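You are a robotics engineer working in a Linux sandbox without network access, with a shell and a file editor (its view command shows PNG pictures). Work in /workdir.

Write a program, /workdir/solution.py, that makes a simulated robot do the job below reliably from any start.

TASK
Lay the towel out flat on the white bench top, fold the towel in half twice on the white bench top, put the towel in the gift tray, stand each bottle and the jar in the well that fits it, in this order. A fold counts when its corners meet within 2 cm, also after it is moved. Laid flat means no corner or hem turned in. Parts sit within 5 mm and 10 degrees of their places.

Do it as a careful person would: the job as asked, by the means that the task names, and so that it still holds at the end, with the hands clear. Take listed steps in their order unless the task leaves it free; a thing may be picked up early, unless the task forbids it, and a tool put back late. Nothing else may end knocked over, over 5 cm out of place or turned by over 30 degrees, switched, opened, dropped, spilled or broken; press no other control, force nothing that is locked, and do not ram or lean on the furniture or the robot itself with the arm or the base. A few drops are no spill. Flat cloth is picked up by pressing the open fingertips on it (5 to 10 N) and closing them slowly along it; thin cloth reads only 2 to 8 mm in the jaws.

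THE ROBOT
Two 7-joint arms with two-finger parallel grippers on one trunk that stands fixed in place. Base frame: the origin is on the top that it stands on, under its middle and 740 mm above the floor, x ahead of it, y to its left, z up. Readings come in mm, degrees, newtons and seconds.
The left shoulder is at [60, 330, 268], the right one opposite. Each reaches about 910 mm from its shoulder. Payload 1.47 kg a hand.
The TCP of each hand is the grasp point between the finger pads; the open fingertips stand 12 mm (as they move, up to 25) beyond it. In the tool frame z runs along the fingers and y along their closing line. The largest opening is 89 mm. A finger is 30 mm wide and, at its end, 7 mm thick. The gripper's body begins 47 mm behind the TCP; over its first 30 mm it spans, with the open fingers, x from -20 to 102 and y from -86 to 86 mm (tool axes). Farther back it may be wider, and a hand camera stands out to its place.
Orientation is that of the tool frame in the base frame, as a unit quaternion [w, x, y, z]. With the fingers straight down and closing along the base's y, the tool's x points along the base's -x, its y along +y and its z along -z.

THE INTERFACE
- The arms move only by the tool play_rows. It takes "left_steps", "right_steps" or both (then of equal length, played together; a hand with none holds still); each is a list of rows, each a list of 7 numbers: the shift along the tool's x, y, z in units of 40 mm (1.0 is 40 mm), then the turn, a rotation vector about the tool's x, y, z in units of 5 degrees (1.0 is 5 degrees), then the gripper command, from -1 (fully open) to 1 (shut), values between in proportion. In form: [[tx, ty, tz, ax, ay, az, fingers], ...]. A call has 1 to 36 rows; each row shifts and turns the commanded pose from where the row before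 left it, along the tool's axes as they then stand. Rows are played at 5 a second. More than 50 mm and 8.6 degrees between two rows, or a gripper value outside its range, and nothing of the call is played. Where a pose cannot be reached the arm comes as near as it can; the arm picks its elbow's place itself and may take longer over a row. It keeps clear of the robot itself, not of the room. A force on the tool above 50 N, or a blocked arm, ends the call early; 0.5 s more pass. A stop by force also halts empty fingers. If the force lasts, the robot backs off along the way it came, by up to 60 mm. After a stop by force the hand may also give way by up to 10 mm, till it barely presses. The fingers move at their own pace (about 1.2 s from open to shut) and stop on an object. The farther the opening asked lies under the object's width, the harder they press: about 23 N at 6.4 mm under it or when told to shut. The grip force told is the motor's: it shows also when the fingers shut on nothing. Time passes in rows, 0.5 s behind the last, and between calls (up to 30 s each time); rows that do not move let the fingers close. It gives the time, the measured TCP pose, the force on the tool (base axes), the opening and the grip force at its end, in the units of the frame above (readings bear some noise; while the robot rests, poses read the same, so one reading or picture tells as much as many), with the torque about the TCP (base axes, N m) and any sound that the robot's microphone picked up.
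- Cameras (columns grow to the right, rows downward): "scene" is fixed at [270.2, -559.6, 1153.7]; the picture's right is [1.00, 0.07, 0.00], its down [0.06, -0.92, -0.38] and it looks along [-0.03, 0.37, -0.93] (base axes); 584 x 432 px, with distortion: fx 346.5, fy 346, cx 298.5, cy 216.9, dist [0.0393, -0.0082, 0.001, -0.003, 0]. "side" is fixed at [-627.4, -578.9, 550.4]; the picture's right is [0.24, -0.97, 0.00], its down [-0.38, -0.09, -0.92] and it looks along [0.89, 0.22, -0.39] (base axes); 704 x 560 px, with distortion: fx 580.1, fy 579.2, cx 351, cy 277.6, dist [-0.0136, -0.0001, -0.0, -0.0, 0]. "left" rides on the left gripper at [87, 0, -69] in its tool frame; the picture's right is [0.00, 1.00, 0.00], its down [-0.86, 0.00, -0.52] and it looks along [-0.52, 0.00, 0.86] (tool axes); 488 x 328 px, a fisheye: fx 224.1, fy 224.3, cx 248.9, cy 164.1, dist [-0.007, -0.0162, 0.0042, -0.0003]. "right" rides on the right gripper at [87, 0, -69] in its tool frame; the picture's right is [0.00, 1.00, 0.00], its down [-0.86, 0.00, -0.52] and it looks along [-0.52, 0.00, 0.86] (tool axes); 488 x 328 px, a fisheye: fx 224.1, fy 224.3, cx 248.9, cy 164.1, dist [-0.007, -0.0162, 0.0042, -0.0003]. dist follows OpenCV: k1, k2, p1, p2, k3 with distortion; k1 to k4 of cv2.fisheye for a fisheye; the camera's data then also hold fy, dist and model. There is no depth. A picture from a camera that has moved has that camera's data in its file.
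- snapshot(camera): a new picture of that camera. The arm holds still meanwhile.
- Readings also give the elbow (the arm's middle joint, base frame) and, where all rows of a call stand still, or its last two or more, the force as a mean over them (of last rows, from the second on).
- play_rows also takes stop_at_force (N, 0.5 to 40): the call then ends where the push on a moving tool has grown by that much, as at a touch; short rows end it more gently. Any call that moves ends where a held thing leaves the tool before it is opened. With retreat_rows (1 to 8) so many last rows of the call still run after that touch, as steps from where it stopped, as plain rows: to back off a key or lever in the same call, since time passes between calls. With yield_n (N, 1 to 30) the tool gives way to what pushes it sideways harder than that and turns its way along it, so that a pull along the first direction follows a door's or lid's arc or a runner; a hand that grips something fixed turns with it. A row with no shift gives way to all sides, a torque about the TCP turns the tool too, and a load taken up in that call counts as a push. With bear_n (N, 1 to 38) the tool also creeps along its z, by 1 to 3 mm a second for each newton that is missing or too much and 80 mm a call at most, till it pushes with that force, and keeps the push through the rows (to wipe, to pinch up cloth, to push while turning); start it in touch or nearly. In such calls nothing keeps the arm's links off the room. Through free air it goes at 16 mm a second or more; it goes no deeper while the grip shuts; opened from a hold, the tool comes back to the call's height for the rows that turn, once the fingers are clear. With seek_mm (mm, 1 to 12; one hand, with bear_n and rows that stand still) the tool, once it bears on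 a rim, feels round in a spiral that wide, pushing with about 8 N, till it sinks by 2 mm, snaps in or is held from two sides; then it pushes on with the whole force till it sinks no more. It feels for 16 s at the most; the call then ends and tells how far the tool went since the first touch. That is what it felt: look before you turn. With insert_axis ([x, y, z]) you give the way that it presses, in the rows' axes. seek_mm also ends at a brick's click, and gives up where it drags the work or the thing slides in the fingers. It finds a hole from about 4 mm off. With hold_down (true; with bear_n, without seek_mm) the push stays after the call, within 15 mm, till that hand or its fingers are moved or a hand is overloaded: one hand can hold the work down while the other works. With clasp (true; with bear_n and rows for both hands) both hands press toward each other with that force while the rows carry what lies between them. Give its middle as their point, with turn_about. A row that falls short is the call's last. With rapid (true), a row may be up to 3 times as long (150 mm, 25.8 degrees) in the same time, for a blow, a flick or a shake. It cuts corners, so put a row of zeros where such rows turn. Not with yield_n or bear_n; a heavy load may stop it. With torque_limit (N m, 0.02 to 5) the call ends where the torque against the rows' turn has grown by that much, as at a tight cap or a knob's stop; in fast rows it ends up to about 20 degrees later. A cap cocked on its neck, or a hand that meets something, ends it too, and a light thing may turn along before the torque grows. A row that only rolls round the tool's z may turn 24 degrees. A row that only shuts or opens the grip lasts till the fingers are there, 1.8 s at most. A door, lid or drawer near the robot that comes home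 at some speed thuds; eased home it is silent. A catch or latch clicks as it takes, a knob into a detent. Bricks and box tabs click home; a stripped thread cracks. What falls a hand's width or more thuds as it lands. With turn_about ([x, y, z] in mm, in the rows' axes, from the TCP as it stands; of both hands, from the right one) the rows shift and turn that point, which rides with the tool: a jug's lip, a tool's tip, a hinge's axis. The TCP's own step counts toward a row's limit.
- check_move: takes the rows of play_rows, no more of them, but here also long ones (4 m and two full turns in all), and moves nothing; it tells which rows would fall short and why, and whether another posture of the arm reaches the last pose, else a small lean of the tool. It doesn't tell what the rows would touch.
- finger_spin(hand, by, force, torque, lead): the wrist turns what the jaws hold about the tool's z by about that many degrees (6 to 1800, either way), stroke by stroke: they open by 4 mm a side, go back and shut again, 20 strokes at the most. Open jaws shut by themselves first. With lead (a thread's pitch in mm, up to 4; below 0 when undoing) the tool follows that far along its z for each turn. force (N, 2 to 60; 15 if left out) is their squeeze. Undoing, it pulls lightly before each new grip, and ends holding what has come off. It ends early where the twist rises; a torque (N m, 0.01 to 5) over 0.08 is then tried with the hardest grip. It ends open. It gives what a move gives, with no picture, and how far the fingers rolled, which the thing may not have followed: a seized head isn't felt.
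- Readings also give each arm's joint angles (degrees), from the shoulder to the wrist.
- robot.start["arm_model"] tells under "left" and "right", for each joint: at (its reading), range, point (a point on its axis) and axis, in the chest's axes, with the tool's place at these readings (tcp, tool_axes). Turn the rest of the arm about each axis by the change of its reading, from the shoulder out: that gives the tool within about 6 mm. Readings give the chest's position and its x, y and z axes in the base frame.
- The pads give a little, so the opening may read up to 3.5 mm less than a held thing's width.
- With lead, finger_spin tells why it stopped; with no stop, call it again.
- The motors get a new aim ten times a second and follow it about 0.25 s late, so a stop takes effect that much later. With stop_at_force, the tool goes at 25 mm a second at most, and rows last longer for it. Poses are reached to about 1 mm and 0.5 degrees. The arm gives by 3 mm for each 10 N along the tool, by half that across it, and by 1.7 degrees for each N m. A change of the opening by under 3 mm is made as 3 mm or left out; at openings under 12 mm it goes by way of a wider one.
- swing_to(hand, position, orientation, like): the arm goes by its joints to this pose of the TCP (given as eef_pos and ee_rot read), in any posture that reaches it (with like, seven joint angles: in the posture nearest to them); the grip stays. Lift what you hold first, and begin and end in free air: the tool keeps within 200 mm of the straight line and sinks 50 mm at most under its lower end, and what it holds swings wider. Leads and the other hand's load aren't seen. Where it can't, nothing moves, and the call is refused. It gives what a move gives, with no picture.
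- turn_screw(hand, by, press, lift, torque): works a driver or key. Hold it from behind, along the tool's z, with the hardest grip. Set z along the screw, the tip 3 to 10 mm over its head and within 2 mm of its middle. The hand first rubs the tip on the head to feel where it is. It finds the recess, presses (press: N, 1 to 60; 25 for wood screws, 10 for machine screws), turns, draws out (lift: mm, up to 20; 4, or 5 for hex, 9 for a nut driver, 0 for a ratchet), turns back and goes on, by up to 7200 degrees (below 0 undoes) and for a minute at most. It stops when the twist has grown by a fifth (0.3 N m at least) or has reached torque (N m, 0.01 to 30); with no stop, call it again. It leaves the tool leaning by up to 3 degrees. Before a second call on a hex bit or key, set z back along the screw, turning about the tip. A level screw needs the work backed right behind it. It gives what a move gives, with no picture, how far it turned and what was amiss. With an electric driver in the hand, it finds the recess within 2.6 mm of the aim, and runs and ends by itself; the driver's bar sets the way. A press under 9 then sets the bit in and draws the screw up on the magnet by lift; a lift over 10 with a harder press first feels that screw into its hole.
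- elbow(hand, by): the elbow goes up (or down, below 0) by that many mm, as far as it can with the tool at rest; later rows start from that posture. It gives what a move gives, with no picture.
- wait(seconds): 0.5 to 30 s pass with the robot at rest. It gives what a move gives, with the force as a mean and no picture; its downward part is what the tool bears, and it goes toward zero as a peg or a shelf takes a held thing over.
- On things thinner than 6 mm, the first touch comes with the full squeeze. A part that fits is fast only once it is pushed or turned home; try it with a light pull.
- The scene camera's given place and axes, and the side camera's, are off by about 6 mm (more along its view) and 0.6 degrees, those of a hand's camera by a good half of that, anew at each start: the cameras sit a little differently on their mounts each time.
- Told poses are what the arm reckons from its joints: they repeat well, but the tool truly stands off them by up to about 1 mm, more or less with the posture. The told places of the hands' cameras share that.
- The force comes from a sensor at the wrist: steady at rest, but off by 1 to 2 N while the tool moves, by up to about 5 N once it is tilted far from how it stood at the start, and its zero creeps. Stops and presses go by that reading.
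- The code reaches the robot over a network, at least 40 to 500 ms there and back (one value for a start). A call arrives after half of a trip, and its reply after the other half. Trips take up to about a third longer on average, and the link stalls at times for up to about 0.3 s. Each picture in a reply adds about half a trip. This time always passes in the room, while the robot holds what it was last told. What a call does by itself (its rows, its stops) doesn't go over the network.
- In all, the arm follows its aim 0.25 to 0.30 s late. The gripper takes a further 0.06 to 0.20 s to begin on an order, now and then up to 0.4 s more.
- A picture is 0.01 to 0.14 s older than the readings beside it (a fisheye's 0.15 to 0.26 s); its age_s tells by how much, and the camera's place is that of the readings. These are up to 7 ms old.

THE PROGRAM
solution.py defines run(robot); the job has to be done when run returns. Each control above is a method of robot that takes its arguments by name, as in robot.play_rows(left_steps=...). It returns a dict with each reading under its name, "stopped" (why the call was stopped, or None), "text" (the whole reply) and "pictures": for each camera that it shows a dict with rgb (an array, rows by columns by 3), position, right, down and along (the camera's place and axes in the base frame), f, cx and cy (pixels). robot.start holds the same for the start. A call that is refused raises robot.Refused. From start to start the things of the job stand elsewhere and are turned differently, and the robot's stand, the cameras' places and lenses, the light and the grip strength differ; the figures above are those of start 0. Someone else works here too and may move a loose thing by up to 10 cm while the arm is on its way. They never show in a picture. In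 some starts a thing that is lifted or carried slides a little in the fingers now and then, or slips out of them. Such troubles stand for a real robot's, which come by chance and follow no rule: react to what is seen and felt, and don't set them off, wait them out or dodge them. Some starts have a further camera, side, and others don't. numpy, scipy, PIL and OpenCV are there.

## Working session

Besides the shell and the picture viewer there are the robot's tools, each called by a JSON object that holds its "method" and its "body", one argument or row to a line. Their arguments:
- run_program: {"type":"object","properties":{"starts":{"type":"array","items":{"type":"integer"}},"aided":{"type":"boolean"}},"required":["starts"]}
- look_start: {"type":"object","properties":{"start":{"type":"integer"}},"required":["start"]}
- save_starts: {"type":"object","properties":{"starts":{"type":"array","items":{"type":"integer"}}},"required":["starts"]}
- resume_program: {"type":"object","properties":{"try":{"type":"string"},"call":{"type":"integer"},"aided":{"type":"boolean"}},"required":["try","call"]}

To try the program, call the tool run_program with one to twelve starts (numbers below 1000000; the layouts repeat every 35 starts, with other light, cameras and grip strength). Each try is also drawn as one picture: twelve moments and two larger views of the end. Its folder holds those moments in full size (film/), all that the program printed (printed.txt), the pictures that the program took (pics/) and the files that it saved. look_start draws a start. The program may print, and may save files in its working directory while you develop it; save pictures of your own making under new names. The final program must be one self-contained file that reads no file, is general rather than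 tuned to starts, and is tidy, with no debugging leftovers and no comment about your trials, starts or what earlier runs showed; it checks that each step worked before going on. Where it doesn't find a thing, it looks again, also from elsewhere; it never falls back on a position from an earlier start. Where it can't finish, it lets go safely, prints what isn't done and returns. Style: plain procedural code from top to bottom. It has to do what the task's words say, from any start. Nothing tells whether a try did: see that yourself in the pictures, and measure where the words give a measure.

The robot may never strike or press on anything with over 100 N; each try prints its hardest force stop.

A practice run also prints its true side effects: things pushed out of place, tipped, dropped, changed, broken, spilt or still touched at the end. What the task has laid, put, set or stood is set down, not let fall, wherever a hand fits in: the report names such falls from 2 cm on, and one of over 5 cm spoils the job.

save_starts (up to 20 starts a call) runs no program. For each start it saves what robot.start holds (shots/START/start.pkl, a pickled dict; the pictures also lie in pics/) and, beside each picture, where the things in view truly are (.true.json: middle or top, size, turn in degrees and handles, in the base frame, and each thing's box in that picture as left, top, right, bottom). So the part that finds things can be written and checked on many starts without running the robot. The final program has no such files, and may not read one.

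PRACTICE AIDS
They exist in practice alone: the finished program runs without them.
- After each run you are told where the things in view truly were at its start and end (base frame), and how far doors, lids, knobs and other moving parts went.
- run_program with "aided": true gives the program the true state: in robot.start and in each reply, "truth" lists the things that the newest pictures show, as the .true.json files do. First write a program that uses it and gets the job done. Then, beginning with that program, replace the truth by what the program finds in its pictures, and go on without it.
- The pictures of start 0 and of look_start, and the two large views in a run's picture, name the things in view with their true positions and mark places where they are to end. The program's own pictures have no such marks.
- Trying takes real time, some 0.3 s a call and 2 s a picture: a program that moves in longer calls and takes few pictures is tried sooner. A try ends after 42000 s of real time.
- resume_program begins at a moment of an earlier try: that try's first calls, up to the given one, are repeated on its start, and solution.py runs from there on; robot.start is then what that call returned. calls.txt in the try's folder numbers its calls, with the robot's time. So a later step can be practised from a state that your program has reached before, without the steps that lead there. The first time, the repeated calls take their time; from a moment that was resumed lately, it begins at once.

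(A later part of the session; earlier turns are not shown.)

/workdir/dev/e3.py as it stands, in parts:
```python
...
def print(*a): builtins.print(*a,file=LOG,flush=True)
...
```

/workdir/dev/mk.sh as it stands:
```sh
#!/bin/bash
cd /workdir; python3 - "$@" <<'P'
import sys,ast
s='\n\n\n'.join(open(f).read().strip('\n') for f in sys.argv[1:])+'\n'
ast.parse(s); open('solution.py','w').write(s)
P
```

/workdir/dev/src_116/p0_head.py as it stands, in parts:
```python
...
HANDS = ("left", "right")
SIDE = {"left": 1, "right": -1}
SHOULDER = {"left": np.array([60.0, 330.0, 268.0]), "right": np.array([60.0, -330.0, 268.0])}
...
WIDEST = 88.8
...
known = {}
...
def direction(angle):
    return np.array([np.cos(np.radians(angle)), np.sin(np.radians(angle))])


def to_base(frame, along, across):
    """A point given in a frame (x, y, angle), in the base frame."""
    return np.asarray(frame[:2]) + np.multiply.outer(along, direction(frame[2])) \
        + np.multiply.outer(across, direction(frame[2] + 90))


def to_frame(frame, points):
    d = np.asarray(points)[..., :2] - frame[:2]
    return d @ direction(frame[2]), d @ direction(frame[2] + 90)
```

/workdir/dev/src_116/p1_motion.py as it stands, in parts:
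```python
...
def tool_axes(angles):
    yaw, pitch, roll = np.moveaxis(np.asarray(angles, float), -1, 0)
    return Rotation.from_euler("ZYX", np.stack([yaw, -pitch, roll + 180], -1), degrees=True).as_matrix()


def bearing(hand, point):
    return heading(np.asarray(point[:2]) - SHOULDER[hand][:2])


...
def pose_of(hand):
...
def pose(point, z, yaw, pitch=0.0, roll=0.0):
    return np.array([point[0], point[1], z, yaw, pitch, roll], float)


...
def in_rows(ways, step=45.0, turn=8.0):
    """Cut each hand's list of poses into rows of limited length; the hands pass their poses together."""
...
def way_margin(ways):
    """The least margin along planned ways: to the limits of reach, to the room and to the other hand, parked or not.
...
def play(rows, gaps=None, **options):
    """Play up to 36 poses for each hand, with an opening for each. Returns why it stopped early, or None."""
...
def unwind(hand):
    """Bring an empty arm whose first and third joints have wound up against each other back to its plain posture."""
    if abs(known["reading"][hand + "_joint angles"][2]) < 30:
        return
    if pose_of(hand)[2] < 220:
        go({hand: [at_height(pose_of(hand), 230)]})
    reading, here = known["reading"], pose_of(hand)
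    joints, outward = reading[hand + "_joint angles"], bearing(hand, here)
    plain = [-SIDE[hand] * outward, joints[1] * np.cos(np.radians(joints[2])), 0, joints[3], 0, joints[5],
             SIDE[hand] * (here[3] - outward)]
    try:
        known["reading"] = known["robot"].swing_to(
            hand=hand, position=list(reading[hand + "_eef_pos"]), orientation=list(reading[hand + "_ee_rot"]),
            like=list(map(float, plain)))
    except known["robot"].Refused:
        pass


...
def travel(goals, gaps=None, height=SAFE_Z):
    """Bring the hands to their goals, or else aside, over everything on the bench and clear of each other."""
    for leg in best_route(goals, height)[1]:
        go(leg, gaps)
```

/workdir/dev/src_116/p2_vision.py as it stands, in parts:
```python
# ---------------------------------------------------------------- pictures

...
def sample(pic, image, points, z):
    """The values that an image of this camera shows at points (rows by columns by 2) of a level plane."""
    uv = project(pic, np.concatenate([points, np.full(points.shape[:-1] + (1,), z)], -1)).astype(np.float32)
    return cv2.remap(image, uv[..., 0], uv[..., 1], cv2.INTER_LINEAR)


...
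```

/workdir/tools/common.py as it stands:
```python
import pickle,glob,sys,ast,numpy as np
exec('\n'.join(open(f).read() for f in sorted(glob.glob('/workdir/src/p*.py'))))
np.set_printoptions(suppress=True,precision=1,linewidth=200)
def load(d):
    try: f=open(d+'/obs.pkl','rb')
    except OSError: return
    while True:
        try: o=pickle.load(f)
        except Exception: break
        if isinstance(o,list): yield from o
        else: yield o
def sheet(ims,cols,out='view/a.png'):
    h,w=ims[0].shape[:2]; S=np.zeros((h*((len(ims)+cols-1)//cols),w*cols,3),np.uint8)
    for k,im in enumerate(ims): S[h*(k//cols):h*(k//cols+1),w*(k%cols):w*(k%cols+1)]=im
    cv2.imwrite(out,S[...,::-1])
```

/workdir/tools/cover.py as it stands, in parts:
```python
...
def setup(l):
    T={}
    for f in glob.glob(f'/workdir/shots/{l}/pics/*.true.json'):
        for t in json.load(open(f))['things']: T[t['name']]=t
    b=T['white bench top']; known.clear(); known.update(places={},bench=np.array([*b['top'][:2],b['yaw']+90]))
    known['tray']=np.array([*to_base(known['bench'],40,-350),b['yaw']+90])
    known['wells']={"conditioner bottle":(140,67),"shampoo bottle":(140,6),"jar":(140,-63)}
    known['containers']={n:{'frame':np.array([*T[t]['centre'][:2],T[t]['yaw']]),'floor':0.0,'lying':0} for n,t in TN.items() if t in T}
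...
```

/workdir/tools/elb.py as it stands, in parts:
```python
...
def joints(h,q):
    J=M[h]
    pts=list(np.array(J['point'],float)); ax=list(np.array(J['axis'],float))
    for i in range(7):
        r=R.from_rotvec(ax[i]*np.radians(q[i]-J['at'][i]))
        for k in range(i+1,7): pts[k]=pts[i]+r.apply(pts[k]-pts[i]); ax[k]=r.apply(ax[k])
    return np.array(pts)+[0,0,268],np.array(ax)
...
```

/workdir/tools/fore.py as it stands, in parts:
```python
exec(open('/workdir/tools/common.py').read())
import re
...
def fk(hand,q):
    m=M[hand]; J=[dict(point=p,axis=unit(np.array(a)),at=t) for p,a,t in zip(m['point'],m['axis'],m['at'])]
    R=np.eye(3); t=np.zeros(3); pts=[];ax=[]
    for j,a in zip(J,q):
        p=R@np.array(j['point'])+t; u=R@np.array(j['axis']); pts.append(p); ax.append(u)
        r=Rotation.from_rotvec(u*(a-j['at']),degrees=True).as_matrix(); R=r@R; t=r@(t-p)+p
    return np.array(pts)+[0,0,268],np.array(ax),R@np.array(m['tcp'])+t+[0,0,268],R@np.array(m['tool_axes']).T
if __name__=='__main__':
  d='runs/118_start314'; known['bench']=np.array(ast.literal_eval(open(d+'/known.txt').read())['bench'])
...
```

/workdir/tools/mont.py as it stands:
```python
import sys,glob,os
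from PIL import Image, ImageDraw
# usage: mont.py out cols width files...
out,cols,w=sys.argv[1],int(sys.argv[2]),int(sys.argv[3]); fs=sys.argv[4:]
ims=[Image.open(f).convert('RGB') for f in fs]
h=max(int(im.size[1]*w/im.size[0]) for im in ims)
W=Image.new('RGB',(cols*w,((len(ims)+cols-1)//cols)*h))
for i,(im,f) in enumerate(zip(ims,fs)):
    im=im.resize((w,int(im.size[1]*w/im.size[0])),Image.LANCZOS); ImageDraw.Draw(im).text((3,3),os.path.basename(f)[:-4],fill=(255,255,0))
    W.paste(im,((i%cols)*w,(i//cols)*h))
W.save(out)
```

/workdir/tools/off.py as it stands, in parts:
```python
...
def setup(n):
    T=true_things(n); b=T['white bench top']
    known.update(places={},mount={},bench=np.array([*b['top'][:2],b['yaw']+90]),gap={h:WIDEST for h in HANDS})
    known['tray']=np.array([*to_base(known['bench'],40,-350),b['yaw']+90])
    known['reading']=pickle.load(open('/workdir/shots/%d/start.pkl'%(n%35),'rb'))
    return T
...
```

```bash
cd /workdir && cat > tools/fore3.py <<'P'
import sys; args=sys.argv[1:]; sys.argv=sys.argv[:1]; __name__='x'
exec(open('/workdir/tools/fore.py').read())
rows=[]
for d in sorted(glob.glob('runs/*')):
    try: known['bench']=np.array(ast.literal_eval(open(d+'/known.txt').read())['bench']); L=open(d+'/log.txt').read(); J=open(d+'/joints.txt').readlines()
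    except Exception: continue
    if abs(known['bench'][2])>20: continue
    st=int(d.split('start')[1])%35; By={13:200,25:200}.get(st,round(known['bench'][1]/50)*50)
    bl={int(x):t for x,t in re.findall(r'STOP \[c(\d+) .*blocked(.{30})',L)}
    for l in J:
        n=int(l.split()[0]); p,q=ast.literal_eval(re.search(r"\('r', (.*?)\)",l).group(1))
        if n not in bl and (By<150 or q[1]>-40): continue
        P,A,_,_=fk('right',q); rows.append((n in bl,d[5:],n,By,q[:4],[int(P[3][1]+s*A[3][1]-By) for s in (0,-100,100)],P[3].round().tolist(),bl.get(n)))
for r in rows:
    if r[0]: print(r)
for k in range(3):
    print(); seen=set()
    for r in sorted((r for r in rows if not r[0]),key=lambda r:r[5][k]):
        if r[1] not in seen and len(seen)<6: seen.add(r[1]); print(r)
P
python tools/fore3.py | sed 's/, /,/g'; python tools/mont.py view/a.png 2 700 shots/25/pics/000_scene.png shots/13/pics/000_scene.png $(ls shots/{25,13,4,5,6,8}/pics/000_side.png 2>/dev/null | head -2)
```

```text
(True,'081_start60',95,200,[46,-92,-49,158],[-769,-812,-725],[-116.0,-569.0,292.0],' (forearm on something outside')
(True,'081_start60',98,200,[46,-92,-49,158],[-769,-812,-725],[-116.0,-569.0,292.0],'; the commanded pose is now th')
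(True,'081_start60',99,200,[48,-90,-49,158],[-774,-818,-730],[-107.0,-574.0,302.0],'; the commanded pose is now th')
(True,'083_start60',96,200,[73,-65,-55,145],[-784,-834,-734],[27.0,-584.0,419.0],' (forearm on something outside')
(True,'083_start60',99,200,[69,-63,-42,127],[-769,-824,-714],[6.0,-570.0,436.0],' (forearm on something outside')
(True,'087_start48',115,200,[73,-59,-68,167],[-774,-831,-718],[36.0,-575.0,436.0],' (forearm on something outside')
(True,'093_start61',55,-150,[0,-90,59,165],[-134,-186,-83],[-233.0,-285.0,295.0]," (arm near the robot's body); ")
(True,'102_start36',62,-50,[-19,56,66,70],[-317,-372,-262],[317.0,-368.0,414.0],' (hand on something outside); ')

(False,'083_start60',100,200,[98,-80,-55,137],[-804,-810,-798],[142.0,-605.0,349.0],None)
(False,'078_start60',38,200,[84,-61,-54,140],[-774,-819,-729],[77.0,-574.0,437.0],None)
(False,'081_start60',100,200,[48,-90,-49,158],[-774,-818,-730],[-107.0,-574.0,302.0],None)
(False,'087_start48',116,200,[73,-58,-65,168],[-770,-828,-712],[36.0,-570.0,442.0],None)
(False,'080_start48',65,200,[63,-66,-34,122],[-766,-823,-708],[-27.0,-566.0,427.0],None)
(False,'082_start60',44,200,[44,-85,-43,154],[-756,-812,-699],[-123.0,-556.0,332.0],None)

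(False,'083_start60',97,200,[73,-64,-55,145],[-781,-832,-730],[28.0,-582.0,423.0],None)
(False,'087_start48',116,200,[73,-58,-65,168],[-770,-828,-712],[36.0,-570.0,442.0],None)
(False,'080_start48',65,200,[63,-66,-34,122],[-766,-823,-708],[-27.0,-566.0,427.0],None)
(False,'078_start60',38,200,[84,-61,-54,140],[-774,-819,-729],[77.0,-574.0,437.0],None)
(False,'081_start60',100,200,[48,-90,-49,158],[-774,-818,-730],[-107.0,-574.0,302.0],None)
(False,'082_start60',44,200,[44,-85,-43,154],[-756,-812,-699],[-123.0,-556.0,332.0],None)

(False,'083_start60',100,200,[98,-80,-55,137],[-804,-810,-798],[142.0,-605.0,349.0],None)
(False,'114_start251',38,150,[88,-71,42,170],[-742,-723,-762],[16.0,-593.0,400.0],None)
(False,'100_start41',182,150,[93,-66,34,169],[-731,-704,-758],[44.0,-581.0,427.0],None)
(False,'078_start41',21,150,[82,-74,43,168],[-743,-735,-751],[-13.0,-593.0,386.0],None)
(False,'102_start4',37,150,[80,-69,36,168],[-729,-722,-735],[-15.0,-579.0,413.0],None)
(False,'105_start4',37,150,[79,-69,36,168],[-727,-722,-732],[-20.0,-578.0,413.0],None)
```

View /workdir/view/a.png

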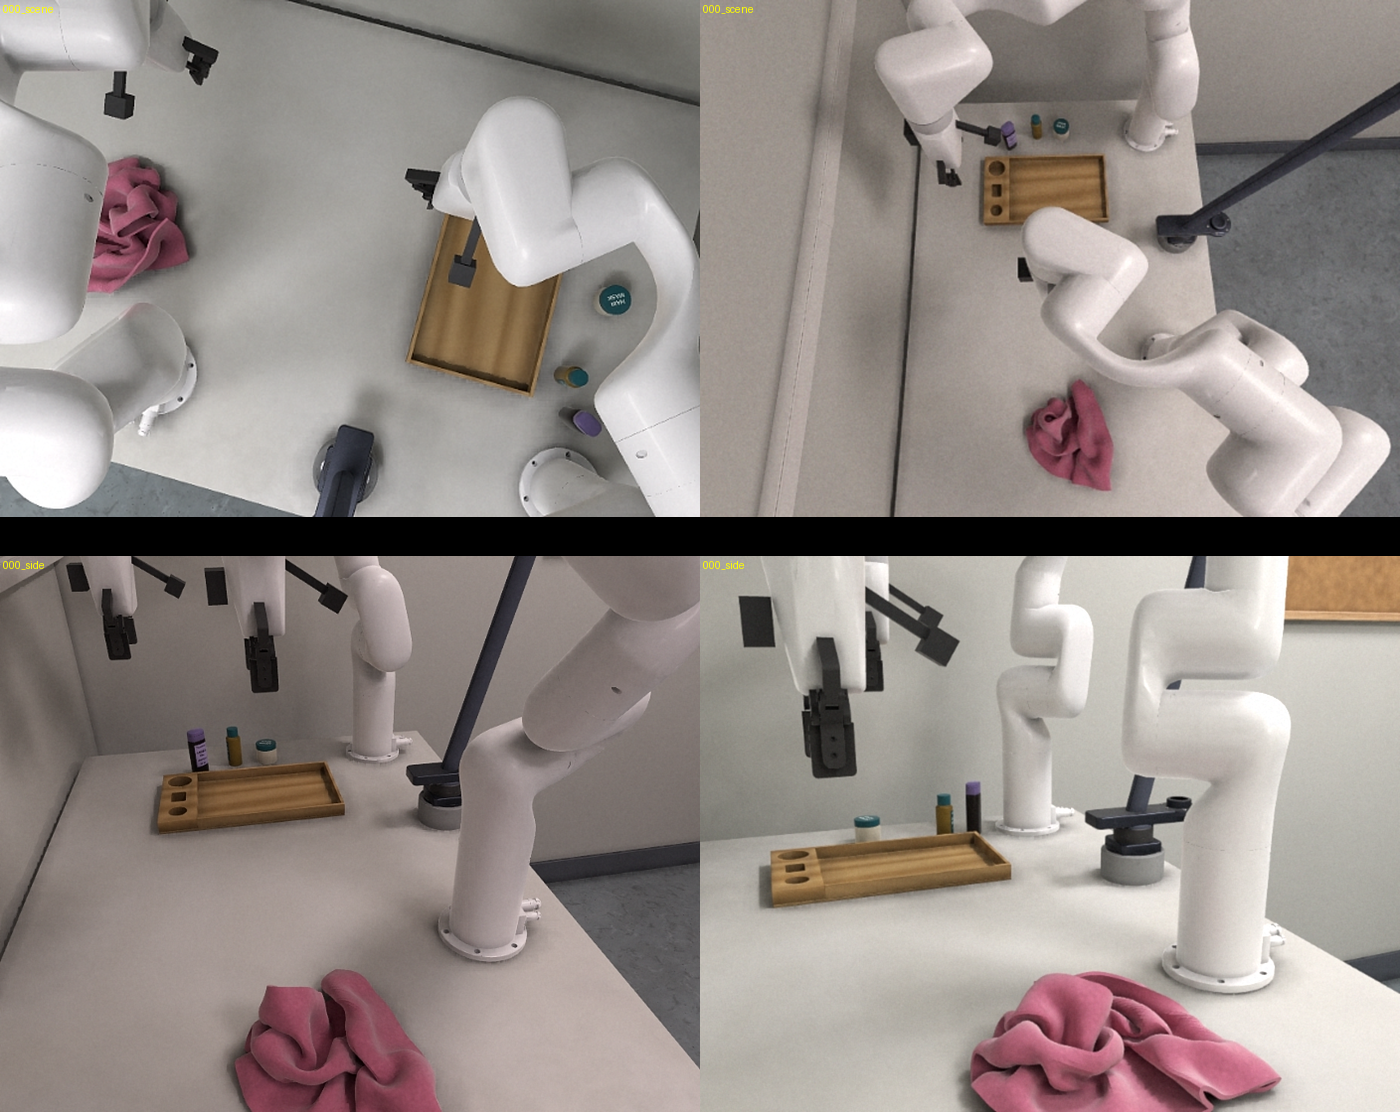

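```bash
cd /workdir && cat > /tmp/w.py <<'P'
exec(open('/workdir/tools/common.py').read())
import json
ims=[]
for st,cam in ((13,'scene'),(13,'side'),(34,'side'),(4,'scene'),(0,'scene'),(0,'side'),(9,'scene'),(7,'scene')):
    S=pickle.load(open('shots/%d/start.pkl'%st,'rb'))
    if cam not in S['pictures']: continue
    pic=S['pictures'][cam]; T=json.load(open('shots/%d/pics/000_scene.true.json'%st)); T=T if isinstance(T,list) else [v for v in T.values() if isinstance(v,list)][0]
    b=[t for t in T if t['name']=='white bench top'][0]; bench=np.array([*b['top'][:2],b['yaw']+90])
    al,ac=np.meshgrid(np.arange(-1200,400,5.),np.arange(-1100,-700,2.))
    im=sample(pic,pic['rgb'],to_base(bench,al,ac),-740.).copy()
    for v in range(-1050,-700,50): y=(v+1100)//2; cv2.line(im,(0,y),(25,y),(255,255,0)); cv2.putText(im,str(v),(28,y+4),0,0.35,(255,255,0))
    cv2.putText(im,'%d %s'%(st,cam),(200,14),0,0.5,(0,255,255)); ims.append(im)
sheet(ims,4)
P
python /tmp/w.py
```

```text
(no output)
```

View /workdir/view/a.png

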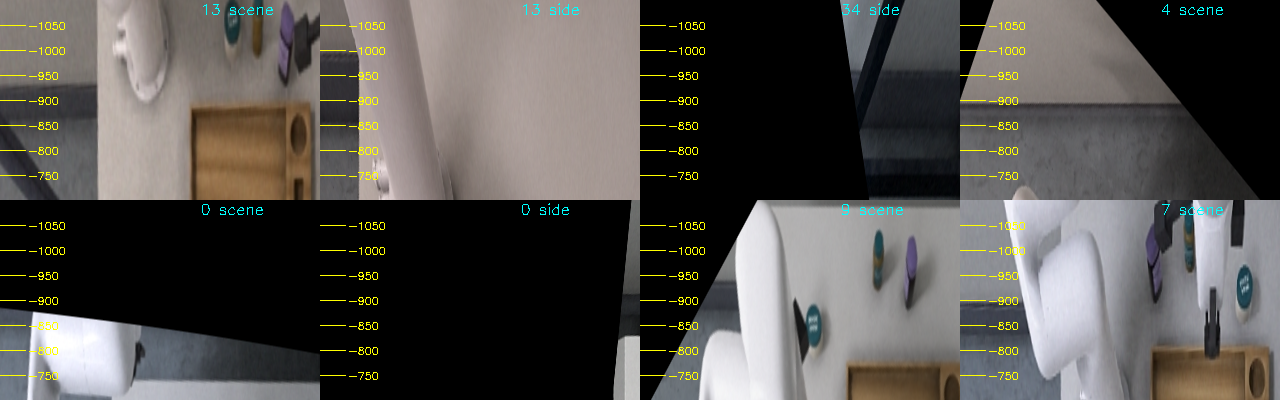

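```bash
cd /workdir; cat > dev/e44.py <<'P'
import pickle
def run(robot):
    known.update(robot=robot, reading=robot.start, gap=dict.fromkeys(HANDS, WIDEST), places={}, mount={}, missed=[], containers={})
    known['bench']=np.array([320.,-250,0]); rng=np.random.default_rng(1); D=[]
    travel({})
    while len(D)<70:
        h='left' if len(D)<50 else 'right'
        if len(D)==50: travel({})
        b=rng.uniform(-85,40)*SIDE[h]; p=SHOULDER[h][:2]+rng.choice([210,240,280,350,500])*direction(b)
        g=pose(p,rng.uniform(170,520),b+rng.uniform(-130,130),rng.choice([0,0,15,-20]),rng.choice([0,0,0,25,-25]))
        if way_margin({h:[pose_of(h),g]})<5: continue
        rows=in_rows({h:[pose_of(h),g]})[h][:rng.choice([8,14,24])]; a=known['reading']; p0=pose_of(h)
        st=play({h:rows}); r=known['reading']
        D.append(dict(h=h,q0=a[h+'_joint angles'],p0=p0,rows=rows,q1=r[h+'_joint angles'],e1=r[h+'_elbow'],st=st))
        if abs(r[h+'_joint angles'][2])>25 or rng.random()<0.2:
            known['reading']=robot.elbow(hand=h,by=200); D[-1].update(q2=known['reading'][h+'_joint angles'],text=known['reading']['text'][:200])
    pickle.dump((robot.start['arm_model'],D),open('ik.pkl','wb'))
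P
dev/mk.sh src/p*.py dev/e44.py
```

```text
(no output)
```

{"method": "run_program", "body": {
  "starts": [18],
  "aided": true
}}

```text
start 18: the program ran to its end; ended at 252 s after 97 calls; force stops 0; side effects: none; picture: runs/119_start18/film.png
truly, at the start (base frame, mm): towel middle [321.0, -37.0, 22.0], its own corners [[316.0, -106.0, 3.0], [412.0, -27.0, 4.0], [231.0, 84.0, 3.0], [283.0, -158.0, 18.0]], 30% lying open; white bench top top [320.0, -250.0, 0.0], turned -90.0 degrees; tray top [328.0, -600.0, 5.0], turned -90.0 degrees; round conditioner bottle middle [378.0, -819.0, 44.0], turned -2.0 degrees; small shampoo bottle middle [271.0, -837.0, 51.0], turned -91.0 degrees; small mask jar middle [181.0, -782.0, 23.0], turned 159.0 degrees
truly, at the end (base frame, mm): towel middle [321.0, -37.0, 22.0], its own corners [[316.0, -106.0, 3.0], [412.0, -27.0, 4.0], [231.0, 84.0, 3.0], [283.0, -158.0, 18.0]], 30% lying open; white bench top top [320.0, -250.0, 0.0], turned -90.0 degrees; tray top [328.0, -600.0, 5.0], turned -90.0 degrees; round conditioner bottle middle [378.0, -819.0, 44.0], turned -2.0 degrees; small shampoo bottle middle [271.0, -837.0, 51.0], turned -91.0 degrees; small mask jar middle [181.0, -782.0, 23.0], turned 159.0 degrees; gift tray middle [360.0, -600.0, 13.0], turned -90.0 degrees
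```

```bash
cd /workdir && dev/mk.sh src/p*.py; cat > tools/ikfit.py <<'P'
exec(open('/workdir/tools/common.py').read())
M,D=pickle.load(open('runs/119_start18/ik.pkl','rb'))
def ja(hand,angles):
    m=M[hand]; points,axes=np.array(m['point'])+[0,0,268],np.array(m['axis'])
    for k,ch in enumerate(np.subtract(angles,m['at'])):
        t=Rotation.from_rotvec(ch*axes[k],degrees=True); points[k:],axes[k:]=points[k]+t.apply(points[k:]-points[k]),t.apply(axes[k:])
    return points,axes
def hs(h,q):
    P,A=ja(h,q); return P[3]+100*SIDE[h]*A[3]
def sim(d,w=np.ones(7),sub=2):
    q=np.array(d['q0'],float); ps=np.vstack([d['p0'],d['rows']]); ps=np.array([a+(b-a)*k/sub for a,b in zip(ps,ps[1:]) for k in range(sub)]+[ps[-1]]); T=tool_axes(ps[:,3:])
    tw=np.hstack([np.diff(ps[:,:3],axis=0),Rotation.from_matrix(T[1:]@T[:-1].transpose(0,2,1)).as_rotvec()])
    for p,t in zip(ps,tw):
        P,A=ja(d['h'],q); J=np.hstack([np.cross(A,p[:3]-P),A]).T
        q+=np.degrees(w*(np.linalg.pinv(J*w)@t))
    return q
if __name__=='__main__':
  for sub in (1,2,4):
    e=np.array([np.linalg.norm(hs(d['h'],sim(d,sub=sub))-hs(d['h'],d['q1'])) for d in D if not d['st']]); print(sub,len(e),np.percentile(e,[50,80,95,100]))
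  for d in D[:24]: print(d['h'][0],len(d['rows']),np.int32(d['q0'][:4]),np.int32(d['q1'][:4]),np.int32(sim(d)[:4]),d['st'] and d['st'][:40],np.int32(d['q2'][:4]) if 'q2' in d else '','plain J1 %.0f'%(-SIDE[d['h']]*bearing(d['h'],d['rows'][-1])))
P
python tools/ikfit.py
```

```text
1 70 [ 8.1 17.8 29.6 37.6]
2 70 [ 5.   8.3 16.7 32.3]
4 70 [ 3.4  5.   9.3 39.2]
l 8 [-17 -37 -17 122] [-23 -33  11 136] [-24 -34  12 137] None  plain J1 -0
l 21 [-23 -33  11 136] [ 12 -28 -15 119] [ 12 -26 -15 118] None  plain J1 -18
l 7 [ 12 -28 -15 119] [ 13 -16  14 125] [ 12 -17  16 126] None  plain J1 44
l 9 [ 13 -16  14 125] [ 31 -36  16 112] [ 32 -36  15 113] None  plain J1 60
l 7 [ 31 -36  16 112] [ 27 -58 -24 117] [ 27 -61 -24 119] None  plain J1 -12
l 8 [ 27 -58 -24 117] [  4 -46  11 115] [  4 -46  11 115] None  plain J1 28
l 6 [  4 -46  11 115] [  5 -53   9 158] [  6 -54   9 158] None  plain J1 -5
l 14 [  5 -53   9 158] [-28  -3  13 107] [-29  -2  15 107] None  plain J1 -26
l 6 [-28  -3  13 107] [-21  12  17  97] [-22  12  18  97] None [-21  12  17  98] plain J1 2
l 8 [-21  12  17  98] [-29  22  21  85] [-26  22  18  84] None [-29  22  21  85] plain J1 -13
l 14 [-29  22  21  85] [  3 -25  23 150] [  3 -24  23 151] None  plain J1 35
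l 13 [  3 -25  23 150] [-23 -57  23 119] [-23 -58  24 120] None  plain J1 37
l 10 [-23 -57  23 119] [-37  24  26  75] [-40  22  27  80] None [-37  24  26  75] plain J1 -16
l 24 [-37  24  26  75] [ -4   0  65 113] [ -3  -1  63 115] None [ -4   0  65 113] plain J1 52
l 14 [ -4   0  65 113] [-27 -25  34 138] [-26 -27  33 138] None [-17 -23  25 138] plain J1 9
l 14 [-17 -23  25 138] [-56 -35  68 100] [-57 -36  68 101] None [-27 -12  57 100] plain J1 27
l 14 [-27 -12  57 100] [ 19 -47   9 141] [ 18 -47   9 141] None  plain J1 28
l 8 [ 19 -47   9 141] [ -2 -34  31 121] [ -1 -34  31 121] None [ 28 -28  10 121] plain J1 35
l 14 [ 28 -28  10 121] [ -6  -6 -17 100] [ -4  -6 -18 100] None [ -6  -6 -17 100] plain J1 -10
l 8 [ -6  -6 -17 100] [  4  -7  -8 104] [  4  -6  -8 104] None  plain J1 -2
l 14 [  4  -7  -8 104] [ 17 -14 -25 108] [ 15 -14 -23 108] None  plain J1 -9
l 17 [ 17 -14 -25 108] [-26 -45  14 158] [-25 -45  13 158] None  plain J1 -21
l 9 [-26 -45  14 158] [-44 -28  10 128] [-44 -27  11 127] None  plain J1 -20
l 8 [-44 -28  10 128] [-17 -44  26 136] [-17 -45  26 137] None [  4 -39  11 137] plain J1 34
```

```bash
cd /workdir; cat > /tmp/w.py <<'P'
exec(open('/workdir/tools/common.py').read())
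import json
ims=[]
for st,cam in ((13,'scene'),(34,'scene'),(34,'side'),(0,'side'),(0,'scene'),(9,'scene'),(1,'scene'),(2,'scene'),(3,'scene'),(5,'scene')):
    S=pickle.load(open('shots/%d/start.pkl'%st,'rb'))
    if cam not in S['pictures']: continue
    pic=S['pictures'][cam]; T=json.load(open('shots/%d/pics/000_scene.true.json'%st)); T=T if isinstance(T,list) else [v for v in T.values() if isinstance(v,list)][0]
    b=[t for t in T if t['name']=='white bench top'][0]; bench=np.array([*b['top'][:2],b['yaw']+90])
    ac,z=np.meshgrid(np.arange(-600,600,8.),np.arange(450,-30,-1.))
    im=sample(pic,pic['rgb'],to_base(bench,425+0*ac,ac),z[...,None]).copy()
    for v in range(0,450,50): y=450-v; cv2.line(im,(0,y),(15,y),(255,0,0)); cv2.putText(im,str(v),(18,y+4),0,0.35,(255,0,0))
    cv2.putText(im,'%d %s'%(st,cam),(60,14),0,0.5,(0,0,255)); ims.append(im); print(st,cam,'camera from wall %.0f z %.0f'%(425-to_frame(bench,pic['position'])[0],pic['position'][2]))
sheet(ims,10)
P
python /tmp/w.py
```

```text
13 scene camera from wall 406 z 1080
34 scene camera from wall 674 z 1210
34 side camera from wall 1507 z 420
0 side camera from wall 1372 z 550
0 scene camera from wall 475 z 1154
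9 scene camera from wall 524 z 1180
1 scene camera from wall 142 z 1128
2 scene camera from wall 470 z 1197
3 scene camera from wall 162 z 1155
5 scene camera from wall 643 z 1116
```

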